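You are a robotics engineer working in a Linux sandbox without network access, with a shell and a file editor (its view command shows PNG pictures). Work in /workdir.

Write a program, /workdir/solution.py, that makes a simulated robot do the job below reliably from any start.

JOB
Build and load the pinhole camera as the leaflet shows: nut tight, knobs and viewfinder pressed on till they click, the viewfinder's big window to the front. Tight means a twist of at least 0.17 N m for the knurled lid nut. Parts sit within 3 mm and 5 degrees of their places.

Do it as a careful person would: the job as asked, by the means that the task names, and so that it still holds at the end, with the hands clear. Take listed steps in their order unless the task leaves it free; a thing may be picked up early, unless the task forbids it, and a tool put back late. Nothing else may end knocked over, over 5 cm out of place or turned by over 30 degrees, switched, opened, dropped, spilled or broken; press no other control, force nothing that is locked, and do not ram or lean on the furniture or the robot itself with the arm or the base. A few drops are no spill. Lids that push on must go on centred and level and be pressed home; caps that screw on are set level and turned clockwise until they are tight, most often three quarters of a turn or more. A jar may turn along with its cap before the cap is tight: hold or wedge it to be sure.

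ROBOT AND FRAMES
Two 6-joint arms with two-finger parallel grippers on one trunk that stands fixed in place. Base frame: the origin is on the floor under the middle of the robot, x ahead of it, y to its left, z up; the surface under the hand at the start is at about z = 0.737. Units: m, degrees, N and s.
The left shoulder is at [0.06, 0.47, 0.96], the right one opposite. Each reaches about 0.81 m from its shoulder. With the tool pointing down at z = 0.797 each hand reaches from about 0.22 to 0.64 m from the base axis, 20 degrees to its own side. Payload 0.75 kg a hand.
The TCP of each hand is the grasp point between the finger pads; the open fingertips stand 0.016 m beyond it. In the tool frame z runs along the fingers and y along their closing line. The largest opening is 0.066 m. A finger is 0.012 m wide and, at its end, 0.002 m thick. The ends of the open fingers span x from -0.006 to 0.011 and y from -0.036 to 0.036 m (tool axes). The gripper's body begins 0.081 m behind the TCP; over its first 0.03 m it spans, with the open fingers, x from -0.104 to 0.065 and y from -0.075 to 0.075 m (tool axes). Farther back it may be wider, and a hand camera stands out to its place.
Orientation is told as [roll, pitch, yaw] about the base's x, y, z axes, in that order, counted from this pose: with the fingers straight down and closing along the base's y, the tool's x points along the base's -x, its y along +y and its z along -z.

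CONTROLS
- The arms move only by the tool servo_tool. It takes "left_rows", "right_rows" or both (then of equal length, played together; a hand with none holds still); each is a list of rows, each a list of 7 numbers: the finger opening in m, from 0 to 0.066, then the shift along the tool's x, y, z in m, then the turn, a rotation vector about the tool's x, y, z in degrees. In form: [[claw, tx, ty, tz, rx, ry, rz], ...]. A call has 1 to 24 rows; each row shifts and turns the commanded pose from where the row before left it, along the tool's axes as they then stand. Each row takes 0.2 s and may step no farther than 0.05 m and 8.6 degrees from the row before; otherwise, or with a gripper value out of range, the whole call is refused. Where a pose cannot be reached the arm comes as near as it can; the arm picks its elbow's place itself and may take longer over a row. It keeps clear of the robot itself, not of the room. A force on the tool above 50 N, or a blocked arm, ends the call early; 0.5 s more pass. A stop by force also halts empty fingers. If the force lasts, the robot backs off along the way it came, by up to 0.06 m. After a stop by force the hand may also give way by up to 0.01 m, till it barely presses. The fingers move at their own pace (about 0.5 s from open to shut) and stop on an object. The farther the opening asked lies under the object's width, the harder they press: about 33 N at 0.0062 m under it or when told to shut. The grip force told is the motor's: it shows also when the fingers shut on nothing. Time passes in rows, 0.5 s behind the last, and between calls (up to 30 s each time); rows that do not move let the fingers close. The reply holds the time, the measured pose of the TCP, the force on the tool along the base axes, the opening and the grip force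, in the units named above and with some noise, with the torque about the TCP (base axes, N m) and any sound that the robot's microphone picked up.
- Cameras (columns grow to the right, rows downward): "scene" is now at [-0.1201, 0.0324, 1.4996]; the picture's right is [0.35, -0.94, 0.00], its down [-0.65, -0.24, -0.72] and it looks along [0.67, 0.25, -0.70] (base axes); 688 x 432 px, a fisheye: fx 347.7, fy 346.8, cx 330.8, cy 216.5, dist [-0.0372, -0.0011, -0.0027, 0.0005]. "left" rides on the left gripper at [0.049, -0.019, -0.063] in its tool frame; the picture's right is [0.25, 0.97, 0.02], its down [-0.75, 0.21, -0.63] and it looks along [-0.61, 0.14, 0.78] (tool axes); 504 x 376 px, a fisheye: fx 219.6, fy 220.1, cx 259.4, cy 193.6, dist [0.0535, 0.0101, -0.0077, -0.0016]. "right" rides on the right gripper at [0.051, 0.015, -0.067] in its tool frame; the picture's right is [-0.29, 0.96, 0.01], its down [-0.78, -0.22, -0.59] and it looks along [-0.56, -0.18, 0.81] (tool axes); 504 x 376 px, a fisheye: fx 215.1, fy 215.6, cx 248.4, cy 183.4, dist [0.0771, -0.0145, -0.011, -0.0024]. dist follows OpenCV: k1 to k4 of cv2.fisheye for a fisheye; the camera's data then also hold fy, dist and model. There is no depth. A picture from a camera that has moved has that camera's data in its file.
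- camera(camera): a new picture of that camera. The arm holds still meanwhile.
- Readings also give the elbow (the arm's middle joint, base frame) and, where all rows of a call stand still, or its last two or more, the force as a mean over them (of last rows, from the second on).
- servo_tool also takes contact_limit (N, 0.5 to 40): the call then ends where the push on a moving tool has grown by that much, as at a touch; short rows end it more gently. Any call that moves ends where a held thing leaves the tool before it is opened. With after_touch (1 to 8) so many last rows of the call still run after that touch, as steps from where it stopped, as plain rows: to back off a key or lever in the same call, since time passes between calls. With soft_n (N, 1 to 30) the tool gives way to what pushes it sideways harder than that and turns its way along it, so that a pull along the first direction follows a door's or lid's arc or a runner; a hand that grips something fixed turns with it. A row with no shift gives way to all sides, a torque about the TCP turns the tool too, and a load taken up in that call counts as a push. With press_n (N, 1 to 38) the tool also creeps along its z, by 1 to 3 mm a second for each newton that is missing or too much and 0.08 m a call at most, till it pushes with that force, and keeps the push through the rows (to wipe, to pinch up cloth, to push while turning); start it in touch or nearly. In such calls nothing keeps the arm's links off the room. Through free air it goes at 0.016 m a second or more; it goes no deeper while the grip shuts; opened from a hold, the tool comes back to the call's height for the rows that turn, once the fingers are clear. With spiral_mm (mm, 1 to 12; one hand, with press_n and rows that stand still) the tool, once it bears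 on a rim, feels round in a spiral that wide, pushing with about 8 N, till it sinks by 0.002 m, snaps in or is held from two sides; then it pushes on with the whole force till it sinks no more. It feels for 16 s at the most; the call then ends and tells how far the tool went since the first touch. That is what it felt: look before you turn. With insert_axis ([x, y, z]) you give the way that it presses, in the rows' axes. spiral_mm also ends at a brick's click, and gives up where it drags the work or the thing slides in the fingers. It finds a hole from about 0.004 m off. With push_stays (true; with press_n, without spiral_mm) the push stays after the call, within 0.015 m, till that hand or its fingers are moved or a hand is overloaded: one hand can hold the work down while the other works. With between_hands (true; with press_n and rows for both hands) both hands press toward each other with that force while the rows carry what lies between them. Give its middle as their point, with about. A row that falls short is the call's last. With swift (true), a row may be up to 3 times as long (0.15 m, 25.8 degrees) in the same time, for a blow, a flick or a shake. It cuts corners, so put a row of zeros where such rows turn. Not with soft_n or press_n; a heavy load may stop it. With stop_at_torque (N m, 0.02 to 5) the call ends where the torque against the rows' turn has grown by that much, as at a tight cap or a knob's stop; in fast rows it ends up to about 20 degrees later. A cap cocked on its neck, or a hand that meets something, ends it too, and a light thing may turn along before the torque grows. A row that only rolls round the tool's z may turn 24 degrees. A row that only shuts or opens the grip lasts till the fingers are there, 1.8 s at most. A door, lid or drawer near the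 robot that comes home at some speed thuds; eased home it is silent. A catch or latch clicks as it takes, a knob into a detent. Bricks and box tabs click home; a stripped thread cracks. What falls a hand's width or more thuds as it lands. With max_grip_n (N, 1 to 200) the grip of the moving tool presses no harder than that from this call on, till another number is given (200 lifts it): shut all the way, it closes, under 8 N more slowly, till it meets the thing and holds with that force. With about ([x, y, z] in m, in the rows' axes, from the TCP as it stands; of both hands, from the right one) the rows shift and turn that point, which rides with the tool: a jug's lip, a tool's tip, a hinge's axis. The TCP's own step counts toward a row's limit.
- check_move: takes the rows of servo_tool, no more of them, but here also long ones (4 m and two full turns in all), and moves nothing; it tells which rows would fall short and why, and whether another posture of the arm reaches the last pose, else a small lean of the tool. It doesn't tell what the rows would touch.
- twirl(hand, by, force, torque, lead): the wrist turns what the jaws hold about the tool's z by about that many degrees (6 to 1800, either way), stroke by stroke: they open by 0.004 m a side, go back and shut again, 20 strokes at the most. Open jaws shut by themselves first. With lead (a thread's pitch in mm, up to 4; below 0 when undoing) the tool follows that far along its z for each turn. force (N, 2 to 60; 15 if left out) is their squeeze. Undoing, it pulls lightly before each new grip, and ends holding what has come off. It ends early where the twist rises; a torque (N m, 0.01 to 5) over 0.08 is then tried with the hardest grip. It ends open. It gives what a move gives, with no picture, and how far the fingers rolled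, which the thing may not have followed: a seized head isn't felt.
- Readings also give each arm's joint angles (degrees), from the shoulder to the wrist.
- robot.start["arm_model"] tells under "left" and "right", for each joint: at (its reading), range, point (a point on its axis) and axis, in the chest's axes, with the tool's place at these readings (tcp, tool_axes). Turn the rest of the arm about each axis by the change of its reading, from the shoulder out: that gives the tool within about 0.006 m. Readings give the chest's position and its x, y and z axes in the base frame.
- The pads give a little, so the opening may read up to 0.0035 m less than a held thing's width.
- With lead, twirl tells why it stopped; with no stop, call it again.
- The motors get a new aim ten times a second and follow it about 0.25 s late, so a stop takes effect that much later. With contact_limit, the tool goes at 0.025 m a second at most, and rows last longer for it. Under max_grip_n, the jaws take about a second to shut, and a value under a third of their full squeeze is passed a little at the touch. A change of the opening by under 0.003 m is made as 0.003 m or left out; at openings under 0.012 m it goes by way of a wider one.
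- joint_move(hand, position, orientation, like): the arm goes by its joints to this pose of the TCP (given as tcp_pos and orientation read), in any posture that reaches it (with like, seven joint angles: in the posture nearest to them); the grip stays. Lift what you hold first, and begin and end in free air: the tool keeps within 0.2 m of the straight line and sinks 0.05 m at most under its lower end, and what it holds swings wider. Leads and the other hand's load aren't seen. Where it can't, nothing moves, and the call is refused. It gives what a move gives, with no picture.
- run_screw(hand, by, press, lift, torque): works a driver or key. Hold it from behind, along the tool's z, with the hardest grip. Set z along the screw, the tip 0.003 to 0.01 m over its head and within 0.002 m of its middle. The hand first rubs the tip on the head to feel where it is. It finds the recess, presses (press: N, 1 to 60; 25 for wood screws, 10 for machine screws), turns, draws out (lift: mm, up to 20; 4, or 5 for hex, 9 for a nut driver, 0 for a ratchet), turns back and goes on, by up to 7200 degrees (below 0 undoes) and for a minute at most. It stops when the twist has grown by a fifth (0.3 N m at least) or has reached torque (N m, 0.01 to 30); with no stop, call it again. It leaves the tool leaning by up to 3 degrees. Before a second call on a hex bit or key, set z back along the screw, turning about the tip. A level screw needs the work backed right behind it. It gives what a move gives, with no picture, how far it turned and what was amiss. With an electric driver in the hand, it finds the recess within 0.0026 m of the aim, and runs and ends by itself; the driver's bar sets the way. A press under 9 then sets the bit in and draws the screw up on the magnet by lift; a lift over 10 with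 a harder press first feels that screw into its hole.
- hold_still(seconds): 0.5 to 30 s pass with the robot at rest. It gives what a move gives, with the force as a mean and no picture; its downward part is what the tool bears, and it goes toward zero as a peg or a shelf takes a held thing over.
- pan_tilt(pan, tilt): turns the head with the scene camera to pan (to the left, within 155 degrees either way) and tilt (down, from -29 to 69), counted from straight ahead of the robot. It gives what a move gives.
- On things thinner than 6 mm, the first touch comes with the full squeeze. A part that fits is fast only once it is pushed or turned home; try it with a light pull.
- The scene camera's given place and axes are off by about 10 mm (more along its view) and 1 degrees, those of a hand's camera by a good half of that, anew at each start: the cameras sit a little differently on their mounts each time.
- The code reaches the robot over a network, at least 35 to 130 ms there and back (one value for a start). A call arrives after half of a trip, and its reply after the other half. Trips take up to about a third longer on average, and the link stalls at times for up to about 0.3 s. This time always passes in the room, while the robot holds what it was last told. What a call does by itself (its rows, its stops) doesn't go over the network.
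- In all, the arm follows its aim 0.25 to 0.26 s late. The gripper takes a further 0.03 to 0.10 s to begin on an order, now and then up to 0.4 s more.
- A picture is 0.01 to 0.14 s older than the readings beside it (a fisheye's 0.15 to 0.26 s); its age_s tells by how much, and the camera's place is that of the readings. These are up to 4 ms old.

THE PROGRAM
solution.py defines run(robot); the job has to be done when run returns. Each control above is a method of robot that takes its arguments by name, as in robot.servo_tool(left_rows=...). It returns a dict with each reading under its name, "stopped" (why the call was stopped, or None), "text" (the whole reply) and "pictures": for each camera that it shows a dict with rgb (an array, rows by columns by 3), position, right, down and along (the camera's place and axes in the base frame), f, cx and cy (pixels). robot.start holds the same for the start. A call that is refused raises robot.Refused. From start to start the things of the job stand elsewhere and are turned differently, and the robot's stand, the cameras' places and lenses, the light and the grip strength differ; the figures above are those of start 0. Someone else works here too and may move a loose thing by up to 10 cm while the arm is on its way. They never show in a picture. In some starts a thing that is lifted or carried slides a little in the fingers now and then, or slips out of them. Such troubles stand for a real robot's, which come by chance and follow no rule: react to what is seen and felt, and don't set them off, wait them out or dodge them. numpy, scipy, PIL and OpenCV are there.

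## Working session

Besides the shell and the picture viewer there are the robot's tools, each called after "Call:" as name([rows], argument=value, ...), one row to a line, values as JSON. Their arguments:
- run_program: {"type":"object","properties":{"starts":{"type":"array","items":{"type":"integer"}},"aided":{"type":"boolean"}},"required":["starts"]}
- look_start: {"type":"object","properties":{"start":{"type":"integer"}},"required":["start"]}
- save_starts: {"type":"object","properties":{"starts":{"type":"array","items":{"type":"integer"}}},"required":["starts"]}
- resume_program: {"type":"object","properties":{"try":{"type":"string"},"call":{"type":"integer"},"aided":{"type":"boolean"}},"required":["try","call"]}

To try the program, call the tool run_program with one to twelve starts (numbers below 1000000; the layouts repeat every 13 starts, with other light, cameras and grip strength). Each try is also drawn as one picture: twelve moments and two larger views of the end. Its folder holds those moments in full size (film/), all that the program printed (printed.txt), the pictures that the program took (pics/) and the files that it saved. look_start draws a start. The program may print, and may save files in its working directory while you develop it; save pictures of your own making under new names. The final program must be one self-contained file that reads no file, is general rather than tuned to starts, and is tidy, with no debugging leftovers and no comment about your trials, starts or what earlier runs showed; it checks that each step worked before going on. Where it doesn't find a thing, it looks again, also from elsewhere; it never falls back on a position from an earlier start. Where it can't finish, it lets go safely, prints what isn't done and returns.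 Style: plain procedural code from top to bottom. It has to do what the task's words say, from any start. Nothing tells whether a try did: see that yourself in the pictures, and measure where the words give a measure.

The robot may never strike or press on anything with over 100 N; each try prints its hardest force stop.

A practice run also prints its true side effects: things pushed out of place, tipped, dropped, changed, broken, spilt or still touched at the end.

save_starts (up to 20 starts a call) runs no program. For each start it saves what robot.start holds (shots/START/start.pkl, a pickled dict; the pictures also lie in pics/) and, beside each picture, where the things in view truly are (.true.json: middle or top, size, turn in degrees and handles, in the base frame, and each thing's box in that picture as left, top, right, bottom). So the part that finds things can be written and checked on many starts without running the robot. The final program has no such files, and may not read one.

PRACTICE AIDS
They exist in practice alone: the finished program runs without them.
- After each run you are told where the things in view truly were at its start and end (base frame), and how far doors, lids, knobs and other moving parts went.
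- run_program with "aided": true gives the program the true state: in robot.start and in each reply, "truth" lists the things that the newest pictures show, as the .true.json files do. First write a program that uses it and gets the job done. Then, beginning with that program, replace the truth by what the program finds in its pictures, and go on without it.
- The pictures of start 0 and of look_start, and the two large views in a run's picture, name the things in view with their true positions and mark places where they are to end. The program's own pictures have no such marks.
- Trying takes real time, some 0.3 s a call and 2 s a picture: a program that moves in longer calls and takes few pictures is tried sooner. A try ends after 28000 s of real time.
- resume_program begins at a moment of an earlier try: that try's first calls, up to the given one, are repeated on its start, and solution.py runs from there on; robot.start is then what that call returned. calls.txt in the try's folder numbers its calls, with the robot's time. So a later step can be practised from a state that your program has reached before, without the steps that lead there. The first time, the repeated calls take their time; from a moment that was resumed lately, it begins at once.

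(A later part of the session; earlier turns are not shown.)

View /tmp/a.png

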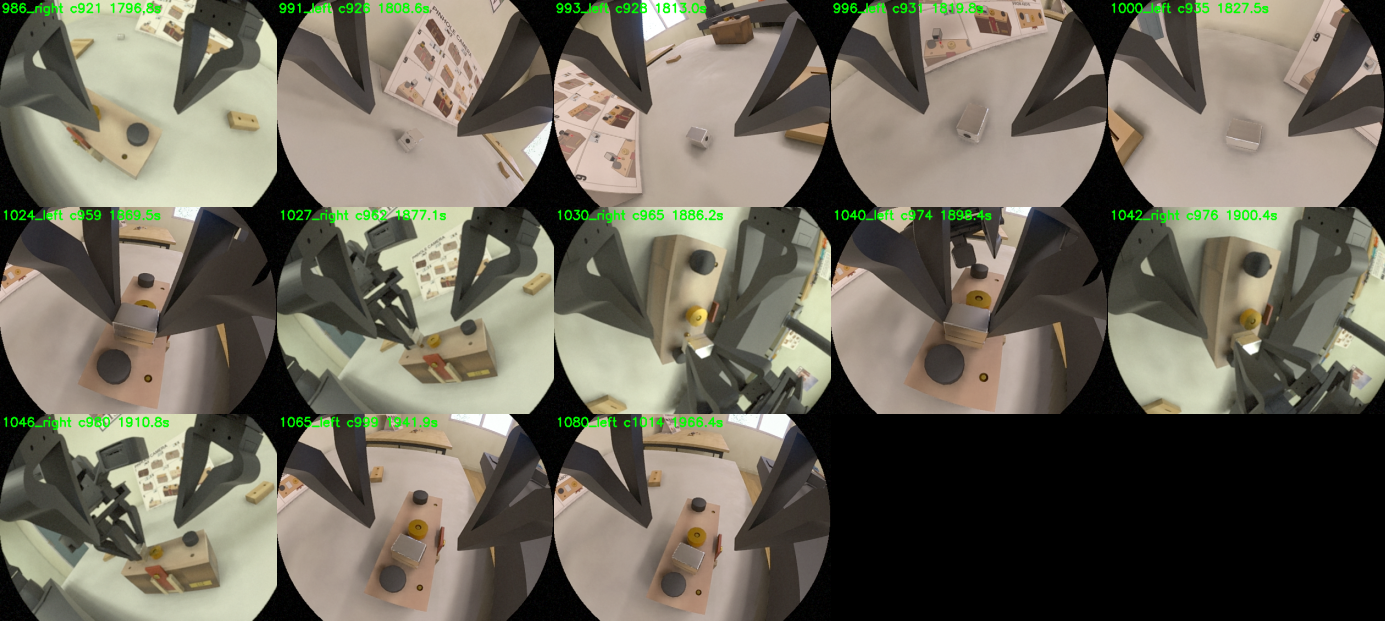

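```bash
cd /workdir && cat src/c_vision.py; sed -n 1,130p src/g_find.py
```

```text
# ---------------------------------------------------------------- cameras and ray casting

def project(view, points):
    """Pixels of points in a fisheye view."""
    p = apply(inv(view["pose"]), points)
    off = np.hypot(p[..., 0], p[..., 1]) + 1e-12
    angle = np.arctan2(off, p[..., 2])
    bent = angle * np.polyval([*view["dist"][::-1], 1], np.minimum(angle, 1.4) ** 2) / off
    return np.stack([view["cx"] + view["f"] * bent * p[..., 0], view["cy"] + view["fy"] * bent * p[..., 1]], -1)


def rays(view, pixels):
    """Directions in which the pixels of a view look."""
    pixels = np.asarray(pixels, float)
    x = (pixels[..., 0] - view["cx"]) / view["f"]
    y = (pixels[..., 1] - view["cy"]) / view["fy"]
    bent = np.hypot(x, y) + 1e-12
    table = np.linspace(0, 1.4, 300)
    angle = np.interp(bent, table * np.polyval([*view["dist"][::-1], 1], table ** 2), table)
    side = np.sin(angle) / bent
    return np.stack([x * side, y * side, np.cos(angle)], -1) @ view["pose"][:3, :3].T


def on_level(view, pixels, height):
    """Where the pixels' rays meet a level plane."""
    eye, way = view["pose"][:3, 3], rays(view, pixels)
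    return eye + way * ((height - eye[2]) / np.minimum(way[..., 2:], -1e-3))


def sample(image, pixels):
    pixels = np.asarray(pixels, np.float32)
    flat = pixels.ndim == 2
    values = cv2.remap(image, pixels[None] if flat else pixels, None, cv2.INTER_LINEAR, borderMode=cv2.BORDER_CONSTANT)
    return values[0] if flat else values


def cast(shape, eye, ways):
    """Distance and paint of the first solid of a shape that each ray meets (inf and -1 for none)."""
    depth = np.full(len(ways), np.inf)
    paint = np.full(len(ways), -1)
    w = np.where(np.abs(ways) < 1e-9, 1e-9, ways).T.copy()
    for axis, low, high, colour in shape["solids"]:
        near, far = -np.inf, np.inf
        for k in range(3) if axis is None else [axis]:
            a, b = (low[k] - eye[k]) / w[k], (high[k] - eye[k]) / w[k]
            near, far = np.maximum(near, np.minimum(a, b)), np.minimum(far, np.maximum(a, b))
        if axis is not None:
            e, k = eye - (low + high) / 2, 3 - axis
            flat = w[0] ** 2 + w[k] ** 2
            middle = -(e[0] * w[0] + e[k] * w[k]) / flat
            square = middle ** 2 - (e[0] ** 2 + e[k] ** 2 - (high[0] - low[0]) ** 2 / 4) / flat
            half = np.where(square > 0, np.sqrt(np.abs(square)), -1.0)
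            near, far = np.maximum(near, middle - half), np.minimum(far, middle + half)
        hit = (near < far) & (near > 0) & (near < depth)
        depth[hit], paint[hit] = near[hit], colour
    return depth, paint


def cast_all(view, placed, pixels):
    """Distance, paint and number of the nearest of several (shape, pose) pairs at each pixel."""
    eye, ways = view["pose"][:3, 3], rays(view, pixels)
    depth = np.full(len(ways), np.inf)
    paint = np.zeros(len(ways), int)
    owner = np.full(len(ways), -1)
    for number, (shape, pose) in enumerate(placed):
        middle = apply(pose, shape["middle"]) - eye
        close = np.flatnonzero(middle @ middle - (ways @ middle) ** 2 < shape["radius"] ** 2)
        if len(close):
            d, p = cast(shape, apply(inv(pose), eye), ways[close] @ pose[:3, :3])
            nearer = d < depth[close]
            depth[close[nearer]], paint[close[nearer]], owner[close[nearer]] = d[nearer], p[nearer], number
    return depth, paint, owner


# ---------------------------------------------------------------- fitting a shape to the edges in a picture

def outline(view, shape, pose, others):
    """The edge points of a shape that should show in a view: points, picture normals, colour steps (zero for any)."""
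    eye = apply(inv(pose), view["pose"][:3, 3])
    points, along = [shape["edge_points"]], [shape["edge_ways"]]
    for axis, low, high, _ in shape["solids"]:
        centre, radius = (low[:2] + high[:2]) / 2, (high[0] - low[0]) / 2
        away = length(eye[:2] - centre)
        heights = np.arange(low[2] + shape["spacing"] / 2, high[2], shape["spacing"])
        if axis == 2 and away > radius and len(heights):
            for sign in (-1, 1):
                a = heading(eye[:2] - centre) + sign * np.arccos(radius / away)
                points.append(np.append(centre + radius * np.array([np.cos(a), np.sin(a)]), 0) + heights[:, None] * Z)
                along.append(np.tile(Z, (len(heights), 1)))
    points, along = np.vstack(points), np.vstack(along)
    pixels = project(view, apply(pose, points))
    normals = unit(project(view, apply(pose, points + 1e-4 * along)) - pixels)[:, ::-1] * (1, -1)
    fingers = ndimage.map_coordinates(view["fingers"], pixels.T[::-1], order=0, cval=np.inf)
    free = (sample(view["free"], pixels) > 0.99) & (fingers > np.linalg.norm(points - eye, axis=1) + 3 * MM)
    points, pixels, normals = points[free], pixels[free], normals[free]
    n = len(points)
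    probes = np.vstack([pixels + k * normals for k in (-0.02, 0.02, -1.3, 1.3)])
    depth, paint, _ = (a.reshape(4, n) for a in cast_all(view, [(shape, pose), *others], probes))
    own = np.abs(depth[:2].min(0) - np.linalg.norm(points - eye, axis=1)) < 0.7 * MM
    step = COLOURS[paint[1]] - COLOURS[paint[0]]
    unknown = np.isin(paint[:2], GLOSSY).any(0) & ((np.linalg.norm(step, axis=1) < 0.62) | (paint[:2] == 0).any(0))
    unknown |= np.isfinite(fingers[free]) | ((paint[:2] == 0).sum(0) == 1) & ~in_work_area(on_level(view, pixels, view["table"]))
    shows = own & (unknown | (np.linalg.norm(step, axis=1) > 0.12)) & (paint[0] == paint[2]) & (paint[1] == paint[3])
    return points[shows], normals[shows], np.where(unknown[:, None], 0, step)[shows]


def edge_peaks(view, pixels, normals, steps, reach):
    """Along each normal, the places (in pixels) and strengths of colour steps like the expected one."""
    offsets = np.arange(-reach - 1.5, reach + 1.75, 0.5)
    path = pixels[:, None] + offsets[:, None] * normals[:, None]
    sideways = (normals[:, ::-1] * (1, -1))[:, None]
    colour = sum(sample(view["image"], path + k * sideways) for k in (-1.2, 0, 1.2)) / 3
    slope = colour[:, 4:] + colour[:, 3:-1] - colour[:, 1:-3] - colour[:, :-4]
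    size, whole = np.linalg.norm(steps, axis=1)[:, None], np.linalg.norm(slope, axis=2) + 1e-6
    match = np.where(size > 0, np.einsum("nkc,nc->nk", slope, steps) / np.maximum(size, 1e-6), whole)
    alike = np.clip(match / whole, 0, 1)[:, 1:-1]
    before, here, after = match[:, :-2], match[:, 1:-1], match[:, 2:]
    peak = (here > before) & (here >= after) & (sample(view["free"], path)[:, 3:-3] > 0.99)
    place = offsets[3:-3] + np.clip(0.25 * (after - before) / np.maximum(2 * here - before - after, 1e-9), -0.25, 0.25)
    strength = np.clip(np.where(size > 0, (here - 0.04) / (0.6 * size + 1e-6), (here - 0.07) / 0.2), 0, 1) * alike ** 2 * peak
    best = np.argsort(-strength, axis=1)[:, :4]
    return np.take_along_axis(place, best, 1), np.take_along_axis(strength, best, 1)


def measure_edges(view, shape, pose, others, reach):
    """For each point of the outline: the edges near it, their strengths, and how it moves with the pose."""
    points, normals, steps = outline(view, shape, pose, others)
    if not len(points):
        return np.zeros((0, 4)), np.zeros((0, 4)), np.zeros((0, 6))
    world = apply(pose, points)
    pixels = project(view, world)
    pull = np.column_stack([np.sum((project(view, world + 1e-5 * e) - pixels) * normals, 1) / 1e-5 for e in (X, Y, Z)])
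    return *edge_peaks(view, pixels, normals, steps, reach), np.hstack([pull, np.cross(world - pose[:3, 3], pull)])


def fit_edges(views, shape, pose, freedom, others=(), reaches=(8, 4, 2), centre=None):
    """Fit a shape's pose to views. The columns of freedom are the steps (one sigma each) it may take from centre.

    Gives the pose, the share of the outline that was found, and the information matrix of the fit."""
    centre = pose if centre is None else centre
    amount = np.linalg.lstsq(freedom, gap(centre, pose), rcond=None)[0]
    found = {"pose": pose, "share": 0.0, "count": 0, "information": np.zeros((6, 6))}
    for reach in reaches:
        place, strength, full = (np.vstack(a) for a in zip(*(measure_edges(v, shape, pose, others, reach) for v in views)))
        if len(place) < 12:
            return {**found, "share": 0.0}
        slopes = full @ freedom
        worth = min(1.0, 150 / len(place)) / EDGE_NOISE ** 2
        change = np.zeros(len(amount))
        for width in reach * np.array([0.8, 0.6, 0.45, 0.35, 0.3, 0.3]):
            miss = place - (slopes @ change)[:, None]
            vote = strength * np.exp(-0.5 * (miss / width) ** 2)
            total = vote.sum(1)
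            target = (vote * place).sum(1) / (total + 1e-9)
            weight = total / (total + 0.3) * worth / max(1.0, width) ** 2
            normal_matrix = slopes.T @ (slopes * weight[:, None]) + np.eye(len(amount))
            change = np.linalg.solve(normal_matrix, slopes.T @ (weight * target) - amount)
        amount = amount + change
        pose = moved(centre, freedom @ amount)
        miss = place - (slopes @ change)[:, None]
        hit = (np.minimum(2.5 * strength, 1) * np.exp(-0.5 * (miss / (0.8 if len(views) == 1 else 1.2)) ** 2)).max(1)
        found = {"pose": pose, "share": float(hit.mean()), "count": len(place), "information": full.T @ (full * weight[:, None])}
    return found
# ---------------------------------------------------------------- recognising things in pictures

UPRIGHT, UPSIDE_DOWN = np.eye(4), turn(X * np.pi)
ON_FRONT, ON_BACK, ON_LEFT, ON_RIGHT = (turn(axis * np.pi / 2) for axis in (X, -X, Y, -Y))
RESTS = {       # how each thing may lie on the table, the likeliest way first
    "body": [UPRIGHT, ON_BACK, ON_FRONT], "slide holder": [UPRIGHT], "knob holder": [UPRIGHT], "lid": [UPRIGHT],
    "film": [UPRIGHT, ON_FRONT], "spool": [UPRIGHT, ON_FRONT], "nut": [UPRIGHT, ON_FRONT],
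    "knob": [UPSIDE_DOWN, ON_FRONT, turn(X * 64 * DEG)], "second knob": [UPSIDE_DOWN, ON_FRONT, turn(X * 64 * DEG)],
    "finder": [UPRIGHT, ON_LEFT, ON_RIGHT, UPSIDE_DOWN, ON_FRONT, ON_BACK],
    "mask": [ON_BACK], "plate": [ON_BACK], "shutter": [ON_BACK, turn(X * 84.5 * DEG), ON_LEFT],
}
ROUND = ("film", "spool", "nut", "knob", "second knob")
SLIDES = ("mask", "plate", "shutter")
REELS = ("film", "spool")
KNOBS = ("knob", "second knob")
PEGS = {"lid": (-29, 0, 10.5), "body": (0, -2.5, 81)}       # the middles of their brass pegs (mm)
NESTS = {       # what each holder may hold, and where (mm)
    "slide holder": (SLIDES, [(0, -44, 4), (0, 0, 4), (0, 44, 4)]), "knob holder": (KNOBS, [(-22.3, 0, 4), (22.3, 0, 4)]),
}
LEAST_SHARES = {"slide holder": SURE, "knob holder": 0.7, "lid": SURE, **dict.fromkeys(SLIDES, 0.6)}     # oblongs are easily mixed up
LEAST_MERIT = 80 * MM ** 2
LEAFLET_INK = [(-0.17, 0.685, 0.29, 0.025, 0.45), (-0.34, 0.065, 0.1, 0.035, 0.3), (-0.06, 0.12, 0.11, 0.07, 0.6), (0.3, 0.12, 0.165, 0.06, 0.5)]
LEAFLET_INK += [(-0.355 + 0.24 * (k % 4), 0.515 - 0.215 * (k // 4), 0.09, 0.055, ink)   # middle and half size in widths, darkness
                for k, ink in enumerate((0.7, 0.4, 0.4, 0.4, 0.4, 0.4, 0.25, 0.3))]
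LEAFLET_LEAN = turn(-X * 30 * DEG)


def find_leaflet(job, views):
    """Place the leaflet, which the arms must keep off, by the pattern of its pictures."""
    u, v = np.mgrid[-0.48:0.49:0.04, 0.015:0.72:0.04].reshape(2, -1)
    ink = sum(dark * np.clip(0.5 + np.minimum(a - np.abs(u - x), b - np.abs(v - y)) / 0.04, 0, 1) for x, y, a, b, dark in LEAFLET_INK)
    board = apply(LEAFLET_LEAN, np.column_stack([u, 0 * u, v]))
    darkness = []
    for view in views:
        light = cv2.GaussianBlur(view["image"].min(2), (0, 0), 2.5) + 0.05
        darkness.append(1 - light / cv2.blur(ndimage.maximum_filter(light, 35), (35, 35)))

    def likeness(guesses):
        x, y, yaw, width = guesses.T[..., None]
        flat = x + 1j * y + np.exp(1j * yaw) * width * (board[:, 0] + 1j * board[:, 1])
        points = np.stack([flat.real, flat.imag, job["table"] + width * board[:, 2]], -1)
        total = 0
        for view, dark in zip(views, darkness):
            pixels = project(view, points)
            seen = np.minimum(sample(dark, pixels), 0.6) - ink.mean()
            total += np.sum(sample(view["free"], pixels) * seen * (ink - ink.mean()), 1) * (0.3 if view["camera"] == "scene" else 1)
        return total

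    spread = np.array([0.015, 0.015, 5 * DEG, 0.015])
    guesses = job["dice"].uniform((0.6, -0.3, -130 * DEG, 0.37), (0.95, 0.3, -50 * DEG, 0.47), (8000, 4))
    if "leaflet" in job["places"]:
        guesses = job["leaflet"] + job["dice"].normal(size=(800, 4)) * spread
    for shrink in (1, 0.6, 0.35, 0.2, 0.1):
        best = guesses[np.argsort(-likeness(guesses))[:int(40 * shrink)]]
        guesses = np.repeat(best, 25, 0) + job["dice"].normal(size=(25 * len(best), 4)) * spread * shrink
    job["leaflet"] = x, y, yaw, _ = best[0]
    job["places"]["leaflet"] = shift(x, y, job["table"]) @ turn(Z * yaw) @ LEAFLET_LEAN
    set_scale(job, job["scale"])


def tones(colours):
    """Brightness and two colour ratios, as logarithms."""
    logs = np.log(np.maximum(colours, 0) + 0.06)
    return np.stack([logs.mean(-1), logs[..., 0] - logs[..., 1], logs[..., 1] - logs[..., 2]], -1)


def standing_out(view):
    """For each pixel, from 0 to 1: how surely it is other than the bare table, and how sharp an edge runs through it."""
    if "stands_out" not in view:
        tone = tones(cv2.GaussianBlur(view["image"], (0, 0), 1.0))
        bare = (view["free"] > 0) & (np.abs(tone) < (0.7, 0.08, 0.08)).all(2)
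        for _ in range(3):
            sums = cv2.GaussianBlur(np.dstack([tone * bare[..., None], bare]).astype(np.float32), (0, 0), 16)
            ground = sums[..., :3] / (sums[..., 3:] + 1e-4)
            differs = np.linalg.norm((tone - ground) / (0.2, 0.08, 0.08), axis=2)
            bare &= tone[..., 0] > ground[..., 0] - 0.08
        slope = np.hypot(*np.gradient(tone[..., 0] - cv2.GaussianBlur(tone[..., 0], (0, 0), 3)))
        sharp = slope / max(3.5 * np.median(slope[bare]), 0.01) - 1
        view["stands_out"] = np.clip([1.25 * (differs - 0.6), 2 * sharp], 0, 1).astype(np.float32)
    return view["stands_out"]


def filled_in(image, radius):
    """An image with its dark patches of up to a radius (in pixels) filled."""
    return cv2.morphologyEx(image, cv2.MORPH_CLOSE, cv2.getStructuringElement(cv2.MORPH_ELLIPSE, (int(radius) * 2 + 1,) * 2))


def patch_gains(job, view, name, point, cell, count):
    """For a square of a view round a point: its rays, and per paint how much better it explains them than what is known."""
    eye = view["pose"][:3, 3]
    across = unit(np.cross(point - eye, view["pose"][:3, 1]))
    steps = np.arange(-count, count + 1)[:, None] * cell
    points = point + steps * across + steps[:, None] * unit(np.cross(point - eye, across))
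    pixels = project(view, points)
    alike = np.exp(-0.5 * np.sum(((tones(sample(view["image"], pixels)) - tones(COLOURS)[:, None, None]) / TONE_SPREADS[:, None, None]) ** 2, -1))
    light = sample(view["image"], pixels).mean(2) + 0.02
    alike[BLACK] = np.maximum(alike[BLACK], light < 0.16)
    thing, sharp = (sample(layer, pixels) for layer in standing_out(view))
    gains = thing * (1.1 + alike) - 1
    dark = 2.6 - 3.3 * light / filled_in(light, 0.02 / cell)
    gains[CHROME] = filled_in(sharp, 0.008 / cell) * 1.4 * alike[CHROME] - 0.6      # chrome shows by its edges
    gains[BLACK] = np.minimum(gains[BLACK], dark)                                   # a wide shade is not black
    depth, paint, _ = (a.reshape(thing.shape) for a in cast_all(view, surroundings(job, name), pixels.reshape(-1, 2)))
    gains = np.where(np.isfinite(depth), alike - np.take_along_axis(alike, paint[None], 0) - 0.2, gains)
    gains[BLACK] *= np.where(paint == HOLLOW, np.clip(light / 0.06 - 1.7, 0, 1), 1) # nor is the dark of a chamber
    if name == "mask":                                                              # its thin bars blur into the wood behind them
        gains[BLACK] = np.where(np.isin(paint, LIGHT_WOODS), np.minimum(dark, 1), gains[BLACK])
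    ways = unit(points - eye)
    hidden = (depth < length(point - eye) - 0.01) & (depth * ways[..., 2] > point[2] - eye[2] + 2 * MM)
    hidden |= np.isinf(depth) & (on_level(view, pixels, view["table"])[..., 0] < PLATFORM[0])
    return ways, (gains * sample(view["free"], pixels) * ~hidden * cell ** 2).astype(np.float32)


def sunk_in_body(job, points):
    """For some points: how far each lies under the body's upper side (-inf beside the body), and whether in a chamber."""
    grid = np.mgrid[-90:91, -50:51].reshape(2, -1).T @ [X, Y] * MM
    depth, paint = (a.reshape(181, 101) for a in cast(job["shapes"]["body"], 50 * Z, unit(grid - 50 * Z)))
    local = apply(inv(job["places"].get("body", np.eye(4))), points)
    cell = tuple(np.clip(local[..., k] / MM + half + 0.5, 0, 2 * half).astype(int) for k, half in enumerate((90, 50)))
    sunk = 50 - depth[cell] - local[..., 2]
    chambers = ndimage.binary_closing(paint == HOLLOW, np.ones((1, 13)))     # they run on under the stud's bridge
    return sunk, (sunk > 0) & ndimage.binary_dilation(chambers, iterations=2)[cell]


def colour_fit(job, views, name, pose):
    """The area (m2) of the pictures that a thing at a pose explains by its colours, less the area that speaks against it."""
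    shape, total = job["shapes"][name], 0.0
    for view in views:
        ways, gains = patch_gains(job, view, name, apply(pose, shape["middle"]), shape["radius"] / 45, 45)
        eye, ways = view["pose"][:3, 3], ways.reshape(-1, 3)
```

```bash
cd /workdir && cat dev/inside.py; cat dev/harness.py; cat dev/mkres.py; ls /tmp/*.py | head -50
```

```text
exec(open('/workdir/dev/w.py').read())
# for each try: the last close picture of the open body, and the last close picture of all
ims=[[],[]]
for d in sorted(sum((glob.glob('/workdir/runs/%s*'%a.replace('_','_start')) for a in sys.argv[1:]),[])):
    vs=[]
    for f in sorted(glob.glob(d+'/pics/*t.json'),key=lambda f:int(os.path.basename(f).split('_')[0])):
        j=json.load(open(f)); P=frame(np.array(j['right']),np.array(j['down']),np.array(j['along']),np.array(j['position']))
        t=np.array([.326,.005,.815]); e=P[:3,3]-t
        if length(e)<.16 and unit(e)[2]>.6:
            im=cv2.imread(f[:-4]+'png')[...,::-1].astype(np.float32)/255
            v={**j,'pose':P,'n':os.path.basename(f)[:-5]}; im=im/np.percentile(im.reshape(-1,3),88,axis=0); v['image']=im.astype(np.float32)
            g=apply(shift(t)@turn(Z*-75*DEG),np.dstack([*np.mgrid[-.07:.07:.004,-.025:.025:.004],np.zeros((35,13))]).reshape(-1,3))
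            c=sample(v['image'],project(v,g)); v['lid']=np.mean((c[:,0]>.6)&(c[:,0]>1.25*c[:,2])); vs.append(v)
    k=next((i for i,v in enumerate(vs) if i>6 and v['lid']>.35),len(vs))
    for row,v in zip(ims,(vs[k-1],vs[-1])):
        u,w=np.meshgrid(np.linspace(-.1,.1,310),np.linspace(.058,-.058,180))
        uv=project(v,apply(shift(.326,.005,.815)@turn(Z*-75*DEG),np.dstack([u,w,0*u]))).astype(np.float32)
        im=(255*np.clip(cv2.remap(np.ascontiguousarray(v['image'][...,::-1]),uv[...,0],uv[...,1],cv2.INTER_CUBIC)*.9,0,1)**.55).astype(np.uint8)
        cv2.putText(im,d[-3:]+' '+v['n'],(3,14),0,.45,(0,160,0),1); row.append(im)
tile(ims[0]+ims[1],4)

# ================= dev harness
import pickle, time, traceback, copy
np.set_printoptions(suppress=True, linewidth=200, precision=2)
UNITS = np.repeat([MM, DEG], 3)
NAMES = {'pinhole camera body': 'body', 'film roll': 'film', 'empty spool': 'spool', 'frame mask': 'mask', 'pinhole plate': 'plate',
         'shutter slide': 'shutter', 'camera lid': 'lid', 'knurled lid nut': 'nut', 'winding knob': 'knob', 'viewfinder': 'finder',
         'slide holder': 'slide holder', 'knob holder': 'knob holder', 'camera leaflet': 'leaflet'}
DEV = {'n': 0, 'views': [], 'calls': [], 'truth': {}, 'notes': [], 'tag': None, 'states': {}}

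class Spy:
    def __init__(s, robot):
        s.r = robot; s.start = robot.start; s.Refused = robot.Refused; s.see(robot.start)
    def see(s, r):
        DEV['last_truth'] = r.get('truth')
        for t in r.get('truth') or []:
            n = NAMES.get(t['name'], t['name'])
            if n == 'knob':
                d = {k: length(np.array(DEV['truth'][k]['centre']) - t['centre']) if k in DEV['truth'] else 0.02 for k in ('knob', 'second knob')}
                n = min(d, key=d.get)
            DEV['truth'][n] = t
    def __getattr__(s, name):
        def call(**kw):
            drop = False
            if name == 'servo_tool' and DEV.get('armed'):
                key = [k for k in kw if 'rows' in k][0]; rows = kw[key]; cum = np.cumsum([length(np.array(x[1:4])) for x in rows])
                if rows[0][0] == 0 and cum[-1] > 0.1:
                    k = min(15, int(np.searchsorted(cum, RNG.uniform(0.02, 0.17))))
                    kw = {key: rows[:k + 1] + [[min(0.066, DEV['armed'][1] + 0.014)] + [0] * 6] * 4 + [[0] * 7] * 4}; drop = True
            r = getattr(s.r, name)(**kw); DEV['n'] += 1; s.see(r)
            if drop:
                note('INJECTED', DEV['armed'][0], k); r = dict(r, stopped='injected'); DEV['dropped'].append(DEV.pop('armed')[0])
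            DEV['calls'].append((DEV['n'], name, kw, {k: v for k, v in r.items() if k != 'pictures'}))
            odd = {k: v for k, v in r.items() if k not in s.start and 'mean force' not in k and 'joints allow' not in k and k not in ('truth', 'taken', 'stops so far')}
            if odd: note('  REPLY', name, str(odd)[:400])
            return r
        return call

def note(*a):
    DEV['notes'].append('%d %s' % (DEV['n'], ' '.join(('%.3g' % x if isinstance(x, float) else str(x)) for x in a)))
    with open('notes.txt', 'a') as f: f.write(DEV['notes'][-1] + '\n')
    if a[0] == '  closed' and INJECT:
        DEV['armed'] = (a[1], a[3] * MM) if a[1] not in DEV['dropped'] and a[1] == DEV.get('part', 'body') and a[1] in INJECT else None
    if a[0] == 'survey' and DEV['dropped'] and DEV['last_truth'] is not None:
        n = DEV['dropped'][-1]; note('  lies', [(k, t['centre'], t['tilt']) for k, t in DEV['truth'].items() if k.endswith(n.split()[-1])])
    DEV['surveys'] = 0 if a[0] == 'FITTED' else DEV.get('surveys', 0) + (a[0] == 'survey')
    DEV['tries'] = 0 if a[0] == 'FITTED' else DEV.get('tries', 0) + (a[0] in ('fetch', 'seat', 'move', 'bring body'))
    if a[0] != 'cpu' and (DEV['surveys'] > MOST_SURVEYS or DEV['tries'] > MOST_TRIES): raise StopRun()

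RNG = np.random.default_rng()
INJECT = []
DEV['dropped'] = []
_fit_part, _tighten_nut = fit_part, tighten_nut
def fit_part(job, name):
    DEV.update(part=name, surveys=0, tries=0)
    try:
        return _fit_part(job, name)
    except StopRun:
        if not INJECT or name == 'lid': raise
        DEV.update(surveys=0, tries=0); note('SKIPPED', name)
        for h in HANDS: free_hand(job, h)
        return True
def tighten_nut(job, attempt):
    return bool(INJECT) or _tighten_nut(job, attempt)
MOST_SURVEYS = 4
MOST_TRIES = 12
class StopRun(Exception): pass
def light(job):
    return copy.deepcopy({k: v for k, v in job.items() if k not in ('robot', 'shapes', 'reading', 'views', 'overview', 'sightings')})

_make_view = make_view
def make_view(job, camera, picture):
    v = _make_view(job, camera, picture); v['n'] = DEV['n']
    st = light(job); st['sightings'] = list(job['sightings'])
    DEV['views'].append({'n': DEV['n'], 'camera': camera, 'tag': DEV['tag'], 'picture': {k: x for k, x in picture.items() if k != 'rgb'}, 'job': st, 'truth': DEV['last_truth']})
    return v

def true_pose(job, name, t=None):
    t = t or DEV['truth'][name]
    return shift(t['centre']) @ turn(Z * t['yaw'] * DEG) @ turn(X * (np.pi if t['tilt'] > 150 else 0)) @ shift(-job['shapes'][name]['middle'])

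def rel_truth(job, name):
    if not DEV['last_truth']: return ''
    b = DEV['truth']['body']
    B = shift(b['centre']) @ turn(Z * b['yaw'] * DEG) @ shift(np.array([0, 4, -45.5]) * MM * job['scale'])
    want = np.array(SEATS[name][0]) * MM * job['scale'] + job['shapes'][name]['middle']
    ts = [t for t in DEV['last_truth'] if NAMES.get(t['name']) == name.replace('second ', '')]
    if not ts: return 'unseen'
    t = min(ts, key=lambda t: length(apply(inv(B), t['centre']) - want))
    return 'TRUE off %s yaw %d tilt %d' % ((apply(inv(B), t['centre']) - want) / MM, (t['yaw'] - b['yaw'] + 180) % 360 - 180, t['tilt'])

def against_truth(job):
    out = []
    for n, P in job['places'].items():
        ts = [t for k, t in DEV['truth'].items() if k.replace('second ', '') == n.replace('second ', '') and n != 'leaflet']
        if not ts: continue
        c = apply(P, job['shapes'][n]['middle']); t = min(ts, key=lambda t: length(c - t['centre']))
        yaw = 0 if n in ROUND else wrap(heading(P[:, 0]) - t['yaw'] * DEG) / DEG
        if n in ('mask', 'plate') or n in NESTS: yaw = (yaw + 90) % 180 - 90
        if length(c - t['centre']) > .012 or abs(yaw) > 6: out.append('WRONG %s %d mm %d deg' % (n, length(c - t['centre']) / MM, yaw))
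    return out

def run(robot):
    t0 = time.process_time()
    try:
        main(Spy(robot))
    except StopRun:
        pass
    except Exception:
        note('CRASH', ' | '.join(l.strip() for l in traceback.format_exc().split('\n') if '^^' not in l)[-700:])
    note('cpu', time.process_time() - t0)
    pickle.dump(DEV, open('dev.pkl', 'wb'))

import sys,pickle,base64,zlib,glob
d=sorted(glob.glob('/workdir/runs/'+sys.argv[1].replace('_','_start')))[-1]
st=pickle.load(open(d+'/dev.pkl','rb'))['states'][sys.argv[2]]
open('/workdir/dev/blob.py','w').write('BLOB=%r\n'%base64.b64encode(zlib.compress(pickle.dumps(st))));print(d,'call',st[0])
/tmp/cache.py
/tmp/e.py
/tmp/e1.py
/tmp/e2.py
/tmp/e3.py
/tmp/f.py
/tmp/few.py
/tmp/final_a.py
/tmp/final_b.py
/tmp/final_c.py
/tmp/final_d.py
/tmp/final_e.py
/tmp/g.py
/tmp/leaf.py
/tmp/m.py
/tmp/slips.py
/tmp/stop.py
/tmp/t.py
/tmp/t1.py
/tmp/t2.py
/tmp/t3.py
/tmp/t4.py
/tmp/t5.py
/tmp/t6.py
/tmp/t7.py
/tmp/t8.py
/tmp/t9.py
/tmp/u.py
/tmp/u2.py
/tmp/u3.py
/tmp/u4.py
/tmp/u5.py
/tmp/u6.py
/tmp/u7.py
/tmp/u8.py
/tmp/u9.py
/tmp/v1.py
/tmp/v2.py
/tmp/v3.py
/tmp/v4.py
/tmp/v5.py
```

```bash
cd /workdir && sed -n 130,259p src/g_find.py; sed -n 1,175p src/i_handle.py
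```

```text
        eye, ways = view["pose"][:3, 3], ways.reshape(-1, 3)
        depth, paint = cast(shape, apply(inv(pose), eye), ways @ pose[:3, :3])
        hit = np.flatnonzero(paint >= 0)
        hit = hit[sunk_in_body(job, eye + ways[hit] * depth[hit, None])[0] < MM]
        total += float(gains.reshape(len(PAINTS), -1)[paint[hit], hit].sum())
    return total


def colour_matches(job, view, name, rest, spot, spread):
    """For each heading, the place near a spot where a thing that rests one way best explains a view, as (area, pose), best first."""
    shape, eye = job["shapes"][name], view["pose"][:3, 3]
    rest = rest @ shift(-shape["middle"])
    point = np.append(spot[:2], job["table"] - apply(rest, shape["edge_points"])[:, 2].min() + shape["low"][2])
    spare = int(spread / shape["radius"] * 18) + 1
    ways, gains = patch_gains(job, view, name, point, shape["radius"] / 18, 18 + spare)
    matches = []
    for yaw in range(0, 360, 360 if name in ROUND and abs(rest[2, 2]) > 0.9 else 12):
        pose = shift(point) @ turn(Z * yaw * DEG) @ rest
        paint = cast(shape, apply(inv(pose), eye), ways[spare:-spare, spare:-spare].reshape(-1, 3) @ pose[:3, :3])[1].reshape(37, 37)
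        areas = sum(cv2.matchTemplate(gains[k], (paint == k).astype(np.float32), cv2.TM_CCORR) for k in {0, *paint[paint >= 0]})
        row, column = np.unravel_index(areas.argmax(), areas.shape)
        way = ways[row + 18, column + 18]
        matches.append((float(areas.max()), shift(eye + way * (point[2] - eye[2]) / way[2] - point) @ pose))
    return sorted(matches, key=lambda match: -match[0])


def spun(pose, angle):
    """A pose turned about the upright through its origin."""
    return moved(pose, np.append(0 * X, angle * Z))


def fit_resting(job, views, name, pose, spread=4):
    """Fit the outline of a thing that rests at about a pose. Adds the area that its colours explain."""
    tilt = 1.5 if name in SLIDES else 0.1
    found = refit(job, views, name, pose, freedom(pose, (spread, spread, 0.3), (tilt, tilt, 2 * spread)), 0.65, 3)
    return {**found, "area": colour_fit(job, views, name, found["pose"]) / len(views)}


def merit(found):
    return max(found["area"], 0.0) * found["share"] * (found["share"] > SEEN)


def is_possible(job, name, pose):
    """Whether a thing at a pose would keep out of the table and the other things."""
    skin = part_skin(job, name, pose)
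    chambered = sunk_in_body(job, skin[:, :3])[1]
    return min(skin[:, 2].min() - job["table"], clearance(job, skin[~chambered], (name, "leaflet"))) > -6 * MM


def recognise(job, views, names, spot, spread):
    """Which of some things rests near a spot in one view or two, and at what pose. None if no one's outline is there."""
    matches, unusual = [], 0.7 if len(views) == 1 else 0.88
    for name in names:
        for rank, rest in enumerate(RESTS[name]):
            for reach in (spread, 0.015)[:1 + (name in NESTS)]:
                area, pose = colour_matches(job, views[0], name, rest, spot, reach)[0]
                matches.append((area, unusual if rank or name in SLIDES else 1.0, name, rest, pose))
    most, best = LEAST_MERIT, None
    for area, odds, name, rest, pose in sorted(matches, key=lambda match: -match[0] * match[1])[:12]:
        if area * odds > most:
            closer = colour_matches(job, views[0], name, rest, apply(pose, job["shapes"][name]["middle"]), 8 * MM)
            for _, pose in closer[:20 if name == "finder" else 5]:
                found = fit_resting(job, views, name, pose)
                if odds * merit(found) > most and found["share"] > LEAST_SHARES.get(name, SEEN) and is_possible(job, name, found["pose"]):
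                    most, best = odds * merit(found), {**found, "name": name}
    return best


def surface_points(shape):
    """Points spread evenly over a shape's faces (counted from its middle), their outward directions and their paints."""
    grid, found = np.mgrid[-1:1:90j, -1:1:90j].reshape(2, -1).T * shape["radius"], []
    for out in np.vstack([np.eye(3), -np.eye(3)]):
        ways = unit(grid @ np.array([np.roll(out, 1), np.roll(out, 2)]) - 10 * out)
        depth, paint = cast(shape, shape["middle"] + 10 * out, ways)
        found.append(np.column_stack([10 * out + ways * depth[:, None], 0 * ways + out, paint])[paint >= 0])
    found = np.random.default_rng(0).permutation(np.vstack(found))[:300]
    return found[:, :3], found[:, 3:6], found[:, 6].astype(int)


def turned_over(job, name, pose, axis):
    """A thing's pose after half a turn about one of its own axes through its middle."""
    middle = job["shapes"][name]["centres"][0] if name in PEGS else job["shapes"][name]["middle"] * (1, 0, 1)
    return pose @ shift(middle) @ turn(axis * np.pi) @ shift(-middle)


def likely_poses(job, views, name, spot, spread, on_body):
    """Poses near a spot, at any tilt and height, at which a thing best explains the colours of several views."""
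    shape, dice = job["shapes"][name], job["dice"]
    points, normals, paints = surface_points(shape)
    cell = (spread + shape["radius"] + 0.02) / 100
    patches = [(view["pose"][:3, 3], *patch_gains(job, view, name, spot, cell, 100)) for view in views]
    places, turns, broods = spot + dice.uniform((-1, -1, -0.3), (1, 1, 0.7), (8000, 3)) * spread, Rotation.random(8000, dice), 8000
    for blur, keep in zip(shape["radius"] * np.geomspace(0.2, 0.015, 16), np.geomspace(150, 8, 16).astype(int)):
        axes = turns.as_matrix().transpose(0, 2, 1)
        spots = points @ axes
        places[:, 2] = np.maximum(places[:, 2], job["table"] - 2 * MM - spots[..., 2].min(1))
        afloat = np.clip(-2 * MM - sunk_in_body(job, spots + places[:, None])[0].max(1), 0, 0.1) * on_body
        places[:, 2] -= afloat
        sunk, chambered = sunk_in_body(job, spots + places[:, None])
        facings = normals @ axes * (sunk < MM)[..., None]
        scores = -0.3 * len(views) * cell ** 2 * np.sum((sunk > MM) & ~chambered, 1) - (afloat >= 0.1)
        for eye, ways, gains in patches:
            seen = (spots + places[:, None] - eye) @ unit([ways[-1, 100] - ways[0, 100], ways[100, -1] - ways[100, 0], ways[100, 100]]).T
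            cells = np.clip(seen[..., :2] / seen[..., 2:] * length(spot - eye) / cell + 100.5, 0, 200).astype(int)
            soft = ndimage.gaussian_filter(ndimage.maximum_filter(gains, (1, *[int(blur / cell) + 1] * 2)), (0, blur / cell / 2, blur / cell / 2))
            scores += np.sum(soft[paints, cells[..., 0], cells[..., 1]] * np.maximum(facings @ unit(eye - places)[..., None], 0)[..., 0], 1)
        best = np.arange(broods) * (len(scores) // broods) + scores.reshape(broods, -1).argmax(1)
        best = best[np.argsort(-scores[best])[:keep]]
        poses = [frame(*axes[k], places[k]) @ shift(-shape["middle"]) for k in best]
        steps = dice.normal(size=(20 * keep, 6)) * blur * (np.arange(20 * keep) % 20 > 0)[:, None]
        places, broods = places[best.repeat(20)] + steps[:, :3], keep
        turns = Rotation.from_rotvec(1.5 * steps[:, 3:] / shape["radius"]) * turns[best.repeat(20)]
    return poses


def recognise_fallen(job, views, names, spot, spread, resting, on_body=False):
    """Which of some things shows near a spot in several views, however it lies or leans, and at what pose. None if none does.

    The best of some resting poses that single views gave is kept unless another pose fits clearly better."""
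    least_share, least_merit = (0.55, 20 * MM ** 2) if len(views) > 2 else (SURE, 60 * MM ** 2)
    fits = [(1.2, fit["name"], fit_resting(job, views, fit["name"], fit["pose"])) for fit in resting if fit]
    for name in names:
        for pose in likely_poses(job, views, name, spot, spread, on_body):
            for start in (turned_over(job, name, pose, axis) for axis in (0 * X, X, Y, Z)[:4 if name in ("shutter", "lid") else 1]):
                found = refit(job, views, name, start, freedom(start, (3, 3, 3), (6, 6, 6), job["shapes"][name]["middle"]), 0.65, 2)
                if found["share"] > least_share and is_possible(job, name, found["pose"]):
                    fits.append((1.0, name, {**found, "area": colour_fit(job, views, name, found["pose"]) / len(views)}))
    fits = [(odds * merit(found) * found["share"], {**found, "name": name}) for odds, name, found in fits
            if merit(found) > least_merit and found["share"] > LEAST_SHARES.get(name, SEEN)]
    return max(fits, key=lambda fit: fit[0], default=(0, None))[1]
# ---------------------------------------------------------------- picking up and setting down

STRONG_REACH = 0.57             # from its shoulder, up to which an arm lifts the body with ease


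def freedom(pose, shifts, turns, about=(0, 0, 0), axes=np.eye(3)):
    """Steps (mm and degrees, along given axes) that a pose may take; the turns are about a point of its own frame."""
    lever = -pose[:3, :3] @ about
    steps = [np.append(axis * size * MM, 0 * X) for axis, size in zip(axes.T, shifts)]
    return np.array(steps + [np.append(np.cross(axis, lever), axis) * size * DEG for axis, size in zip(axes.T, turns)]).T


def surroundings(job, name):
    """All other things, as (shape, pose) pairs."""
    held = {job[hand]["holds"]: tool_pose(job, hand) @ job[hand]["held"] for hand in HANDS if job[hand]["holds"]}
    return [(job["shapes"][other], pose) for other, pose in {**job["places"], **held}.items() if other != name]


def refit(job, views, name, pose, steps, enough=0.7, tries=8):
    """The best fit of a thing's edges near a pose, from several starts if the first is poor."""
    best = None
    for guess in np.random.default_rng(1).normal(size=(tries, steps.shape[1])) * np.linspace(0, 1.5, tries)[:, None] ** 0.5:
        found = fit_edges(views, job["shapes"][name], moved(pose, steps @ guess), steps, surroundings(job, name), (10, 6, 3, 2), pose)
        if best is None or found["share"] > best["share"] + 0.02:
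            best = found
        if best["share"] > enough:
            break
    return best


def update_place(job, views, name, spread=4, enough=SEEN):
    """Fit a resting thing near its known place. Gives whether it is there. A part in a holder keeps the place of its nest."""
    pose, middle = job["places"][name], job["shapes"][name]["middle"]
    found = refit(job, views, name, pose, freedom(pose, (spread, spread, 1.5 * len(views)), (0.4, 0.4, spread)))
    note("  place", name, found["share"], found["count"], gap(pose, found["pose"])[:3] / MM, gap(pose, found["pose"])[3:] / DEG)
    if holder_of(job, name):
        return found["share"] > SEEN and length((apply(found["pose"], middle) - apply(pose, middle))[:2]) < 7 * MM
    if found["share"] > enough:
        job["places"][name] = found["pose"]
    return found["share"] > enough


def update_holder(job, views, holder):
    """Fit a holder near its known place, by its colour too, and move what stands in it along. Gives whether it was seen."""
    before, inside = job["places"][holder], [name for name in job["places"] if holder_of(job, name) == holder]
    fits = [fit_resting(job, views, holder, before @ shift(0.011 * way), 3) for way in (0 * X, X, -X, Y, -Y)]
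    job["places"][holder] = max(fits, key=merit)["pose"]
    seen = update_place(job, views, holder, 1.5)
    note("  holder moved", gap(before, job["places"][holder]) / UNITS)
    for name in inside:
        job["places"][name] = job["places"][holder] @ inv(before) @ job["places"][name]
    return seen


def update_held(job, views, hand):
    """Fit the pose of the held part in the fingers, and keep the fit if it is good."""
    arm, tool = job[hand], tool_pose(job, hand)
    pose = tool @ arm["held"]
    steps = freedom(pose, (2.5, 0.4, 1.5), (2.5, 3, 1), apply(inv(arm["held"]), PAD - 4 * MM * Z), tool[:3, :3])
    found = refit(job, views, arm["holds"], pose, steps, 0.6)
    note("  held", arm["holds"], found["share"], found["count"], gap(arm["held"], inv(tool) @ found["pose"])[:3] / MM, gap(arm["held"], inv(tool) @ found["pose"])[3:] / DEG)
    if found["share"] > 0.8 * SEEN:
        arm["held"] = inv(tool) @ found["pose"]
    return found["share"] > 0.8 * SEEN


def squeezed(held, grasp):
    """The pose in the tool that a part takes when the pads centre and square it."""
    pinch = apply(held, grasp["pinch"])
    closing = held[:3, :3] @ grasp["closing"]
    return shift(pinch * (1, 0, 1)) @ turn(np.cross(closing, Y)) @ shift(-pinch) @ held


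def close_on(job, hand, name, grasp, pose):
    """Shut the fingers on a part at a pose. Gives whether they hold it."""
    arm = job[hand]
    set_claw(job, hand, 0)
    pause(job, hand, 2)
    note("  closed", name, arm["width"] / MM, grasp["width"] / MM, gap(inv(grasp["pose"]), inv(tool_pose(job, hand)) @ pose)[:3] / MM)
    if arm["width"] < 0.2 * MM or abs(arm["width"] + 1.5 * MM - grasp["width"]) > 4 * MM:
        return False
    arm.update(holds=name, held=squeezed(inv(tool_pose(job, hand)) @ pose, grasp), taken_from=pose,
               held_width=grasp["width"], grip_width=arm["width"])
    job["places"].pop(name, None)
    job["searches"] = 0
    return True


def still_holds(job, hand):
    arm = job[hand]
    return bool(arm["holds"]) and arm["width"] > max(0.2 * MM, min(0.5 * arm["grip_width"], arm["grip_width"] - 3 * MM))


def rise(job, hand, height, pace=0.01):
    """Lift the tool straight up, in a second move if the first falls short. Gives whether nothing held it back."""
    goal = shift(height * Z) @ tool_pose(job, hand)
    return height <= 0 or glide(job, hand, goal, pace) and ((goal - tool_pose(job, hand))[2, 3] < 6 * MM or glide(job, hand, goal, pace))


def below_stud(job, height):
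    """How far something at a height has to rise to be well clear of the body's stud."""
    return job["table"] + 0.09 * job["scale"] + 0.018 - height


def look_round(job, hand, posture, spins=(80, 50), count=1):
    """Go to a posture, taking some pictures with the hand turned aside and one there. None at all if the arm doesn't get there."""
    views = []
    for spin in () if posture is None else np.outer(spins, (1, -1) if posture[5] < 0 else (-1, 1)).ravel():
        turned = posture + np.eye(6)[5] * spin * DEG
        if len(views) < count and abs(turned[5]) < HIGHEST[5] and arm_clearance(job, hand, turned) > 8 * MM and travel(job, hand, turned):
            views.append(snap(job, hand))
    return views + [snap(job, hand)] if travel(job, hand, posture) else []


def come_down(job, hand, goal):
    """Lower the open fingers round a part, to a pose. Gives whether they got there."""
    glide(job, hand, shift(0.018 * Z) @ goal, 0.008)
    settle(job, hand, shift(0.018 * Z) @ goal, PAD, 1.2 * MM, 0, 3 * MM, 6)
    if length(landing(job, hand, shift(0.018 * Z) @ goal, PAD)[1][:2]) > 4 * MM:
        return False
    glide(job, hand, shift(2 * MM * Z) @ goal, 0.005)
    settle(job, hand, goal, PAD, 1.2 * MM, 0, 1.1 * MM, 10)
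    height, miss, _ = landing(job, hand, goal, PAD)
    note("  down", height / MM, miss[:2] / MM)
    return abs(height) < 3 * MM and length(miss[:2]) < 3.5 * MM


def holder_came_along(job, hand, holder):
    """Whether a holder hangs on the part that is being drawn out of it."""
    view, pose = snap(job, hand), job["places"][holder]
    nest = apply(inv(pose), job[hand]["taken_from"][:3, 3])
    step = (tool_pose(job, hand) @ job[hand]["held"] - job[hand]["taken_from"])[:3, 3]
    lifted = shift(step) @ pose
    resting = refit(job, [view], holder, pose, freedom(pose, (4, 4, 0.2), (0.1, 0.1, 4)))
    hanging = refit(job, [view], holder, lifted, freedom(lifted, (2, 2, 0.5), (5, 5, 3), nest), 0.75, 12)
    note("  came along", resting["share"], resting["count"], hanging["share"], (apply(hanging["pose"], nest) - apply(pose, nest))[2] / MM)
    return hanging["share"] > max(0.6, resting["share"] + 0.15) and (apply(hanging["pose"], nest) - apply(pose, nest))[2] > 0.6 * step[2]


def levelled(pose, point):
    """A pose that lies nearly flat, turned about a point of its own frame to lie quite flat."""
    tilt = np.cross(pose[:3, 1] * np.sign(pose[2, 1]), Z)
    return moved(pose @ shift(point), np.append(0 * X, tilt * (length(tilt) < 3.5 * DEG))) @ shift(-point)


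def is_still_there(job, views, name):
    """Whether some views show a part about where it is believed to be. Its place, and that of what bears it, are updated."""
    holder, pose = holder_of(job, name), job["places"][name]
    if is_on_body(job, name, pose):
        perch = inv(job["places"]["body"]) @ pose
        update_place(job, views, "body")
        job["places"][name] = job["places"]["body"] @ perch
        return update_place(job, views, name, 1.5)
    enough = max(SEEN, SURE - 0.04 * max(1, job["forgotten"].count(name)))
    return (not holder or update_holder(job, views, holder)) and update_place(job, views, name, 4, enough)


def lift_off(job, hand, name, pose):
    """Lift a part that was taken at a pose. One that sticks in the body is drawn out along its own slope."""
    if is_on_body(job, name, pose):
        skin = part_skin(job, name, pose)[:, :3]
        sunk, chambered = sunk_in_body(job, skin)
        depth, slope = np.max(sunk[chambered], initial=MM), Z - pose[:3, 1] * pose[2, 1] * (name in SLIDES)
        glide(job, hand, shift(slope * depth / max(slope[2], 0.3)) @ tool_pose(job, hand), 0.004)
        rise(job, hand, below_stud(job, skin[:, 2].min() + depth), 0.004)
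    elif name != "body":
        rise(job, hand, 0.022, 0.004)


def pick(job, name, plan):
    """Pick a part up as planned, checking its place from just above. Gives whether the hand holds it."""
    hand, holder = plan["hand"], holder_of(job, name)
    make_way(job, hand)
    views = look_round(job, hand, angles_for(job, hand, shift(0.03 * Z) @ job["places"][name] @ plan["pose"]))
    if not views or not is_still_there(job, views, name):
```

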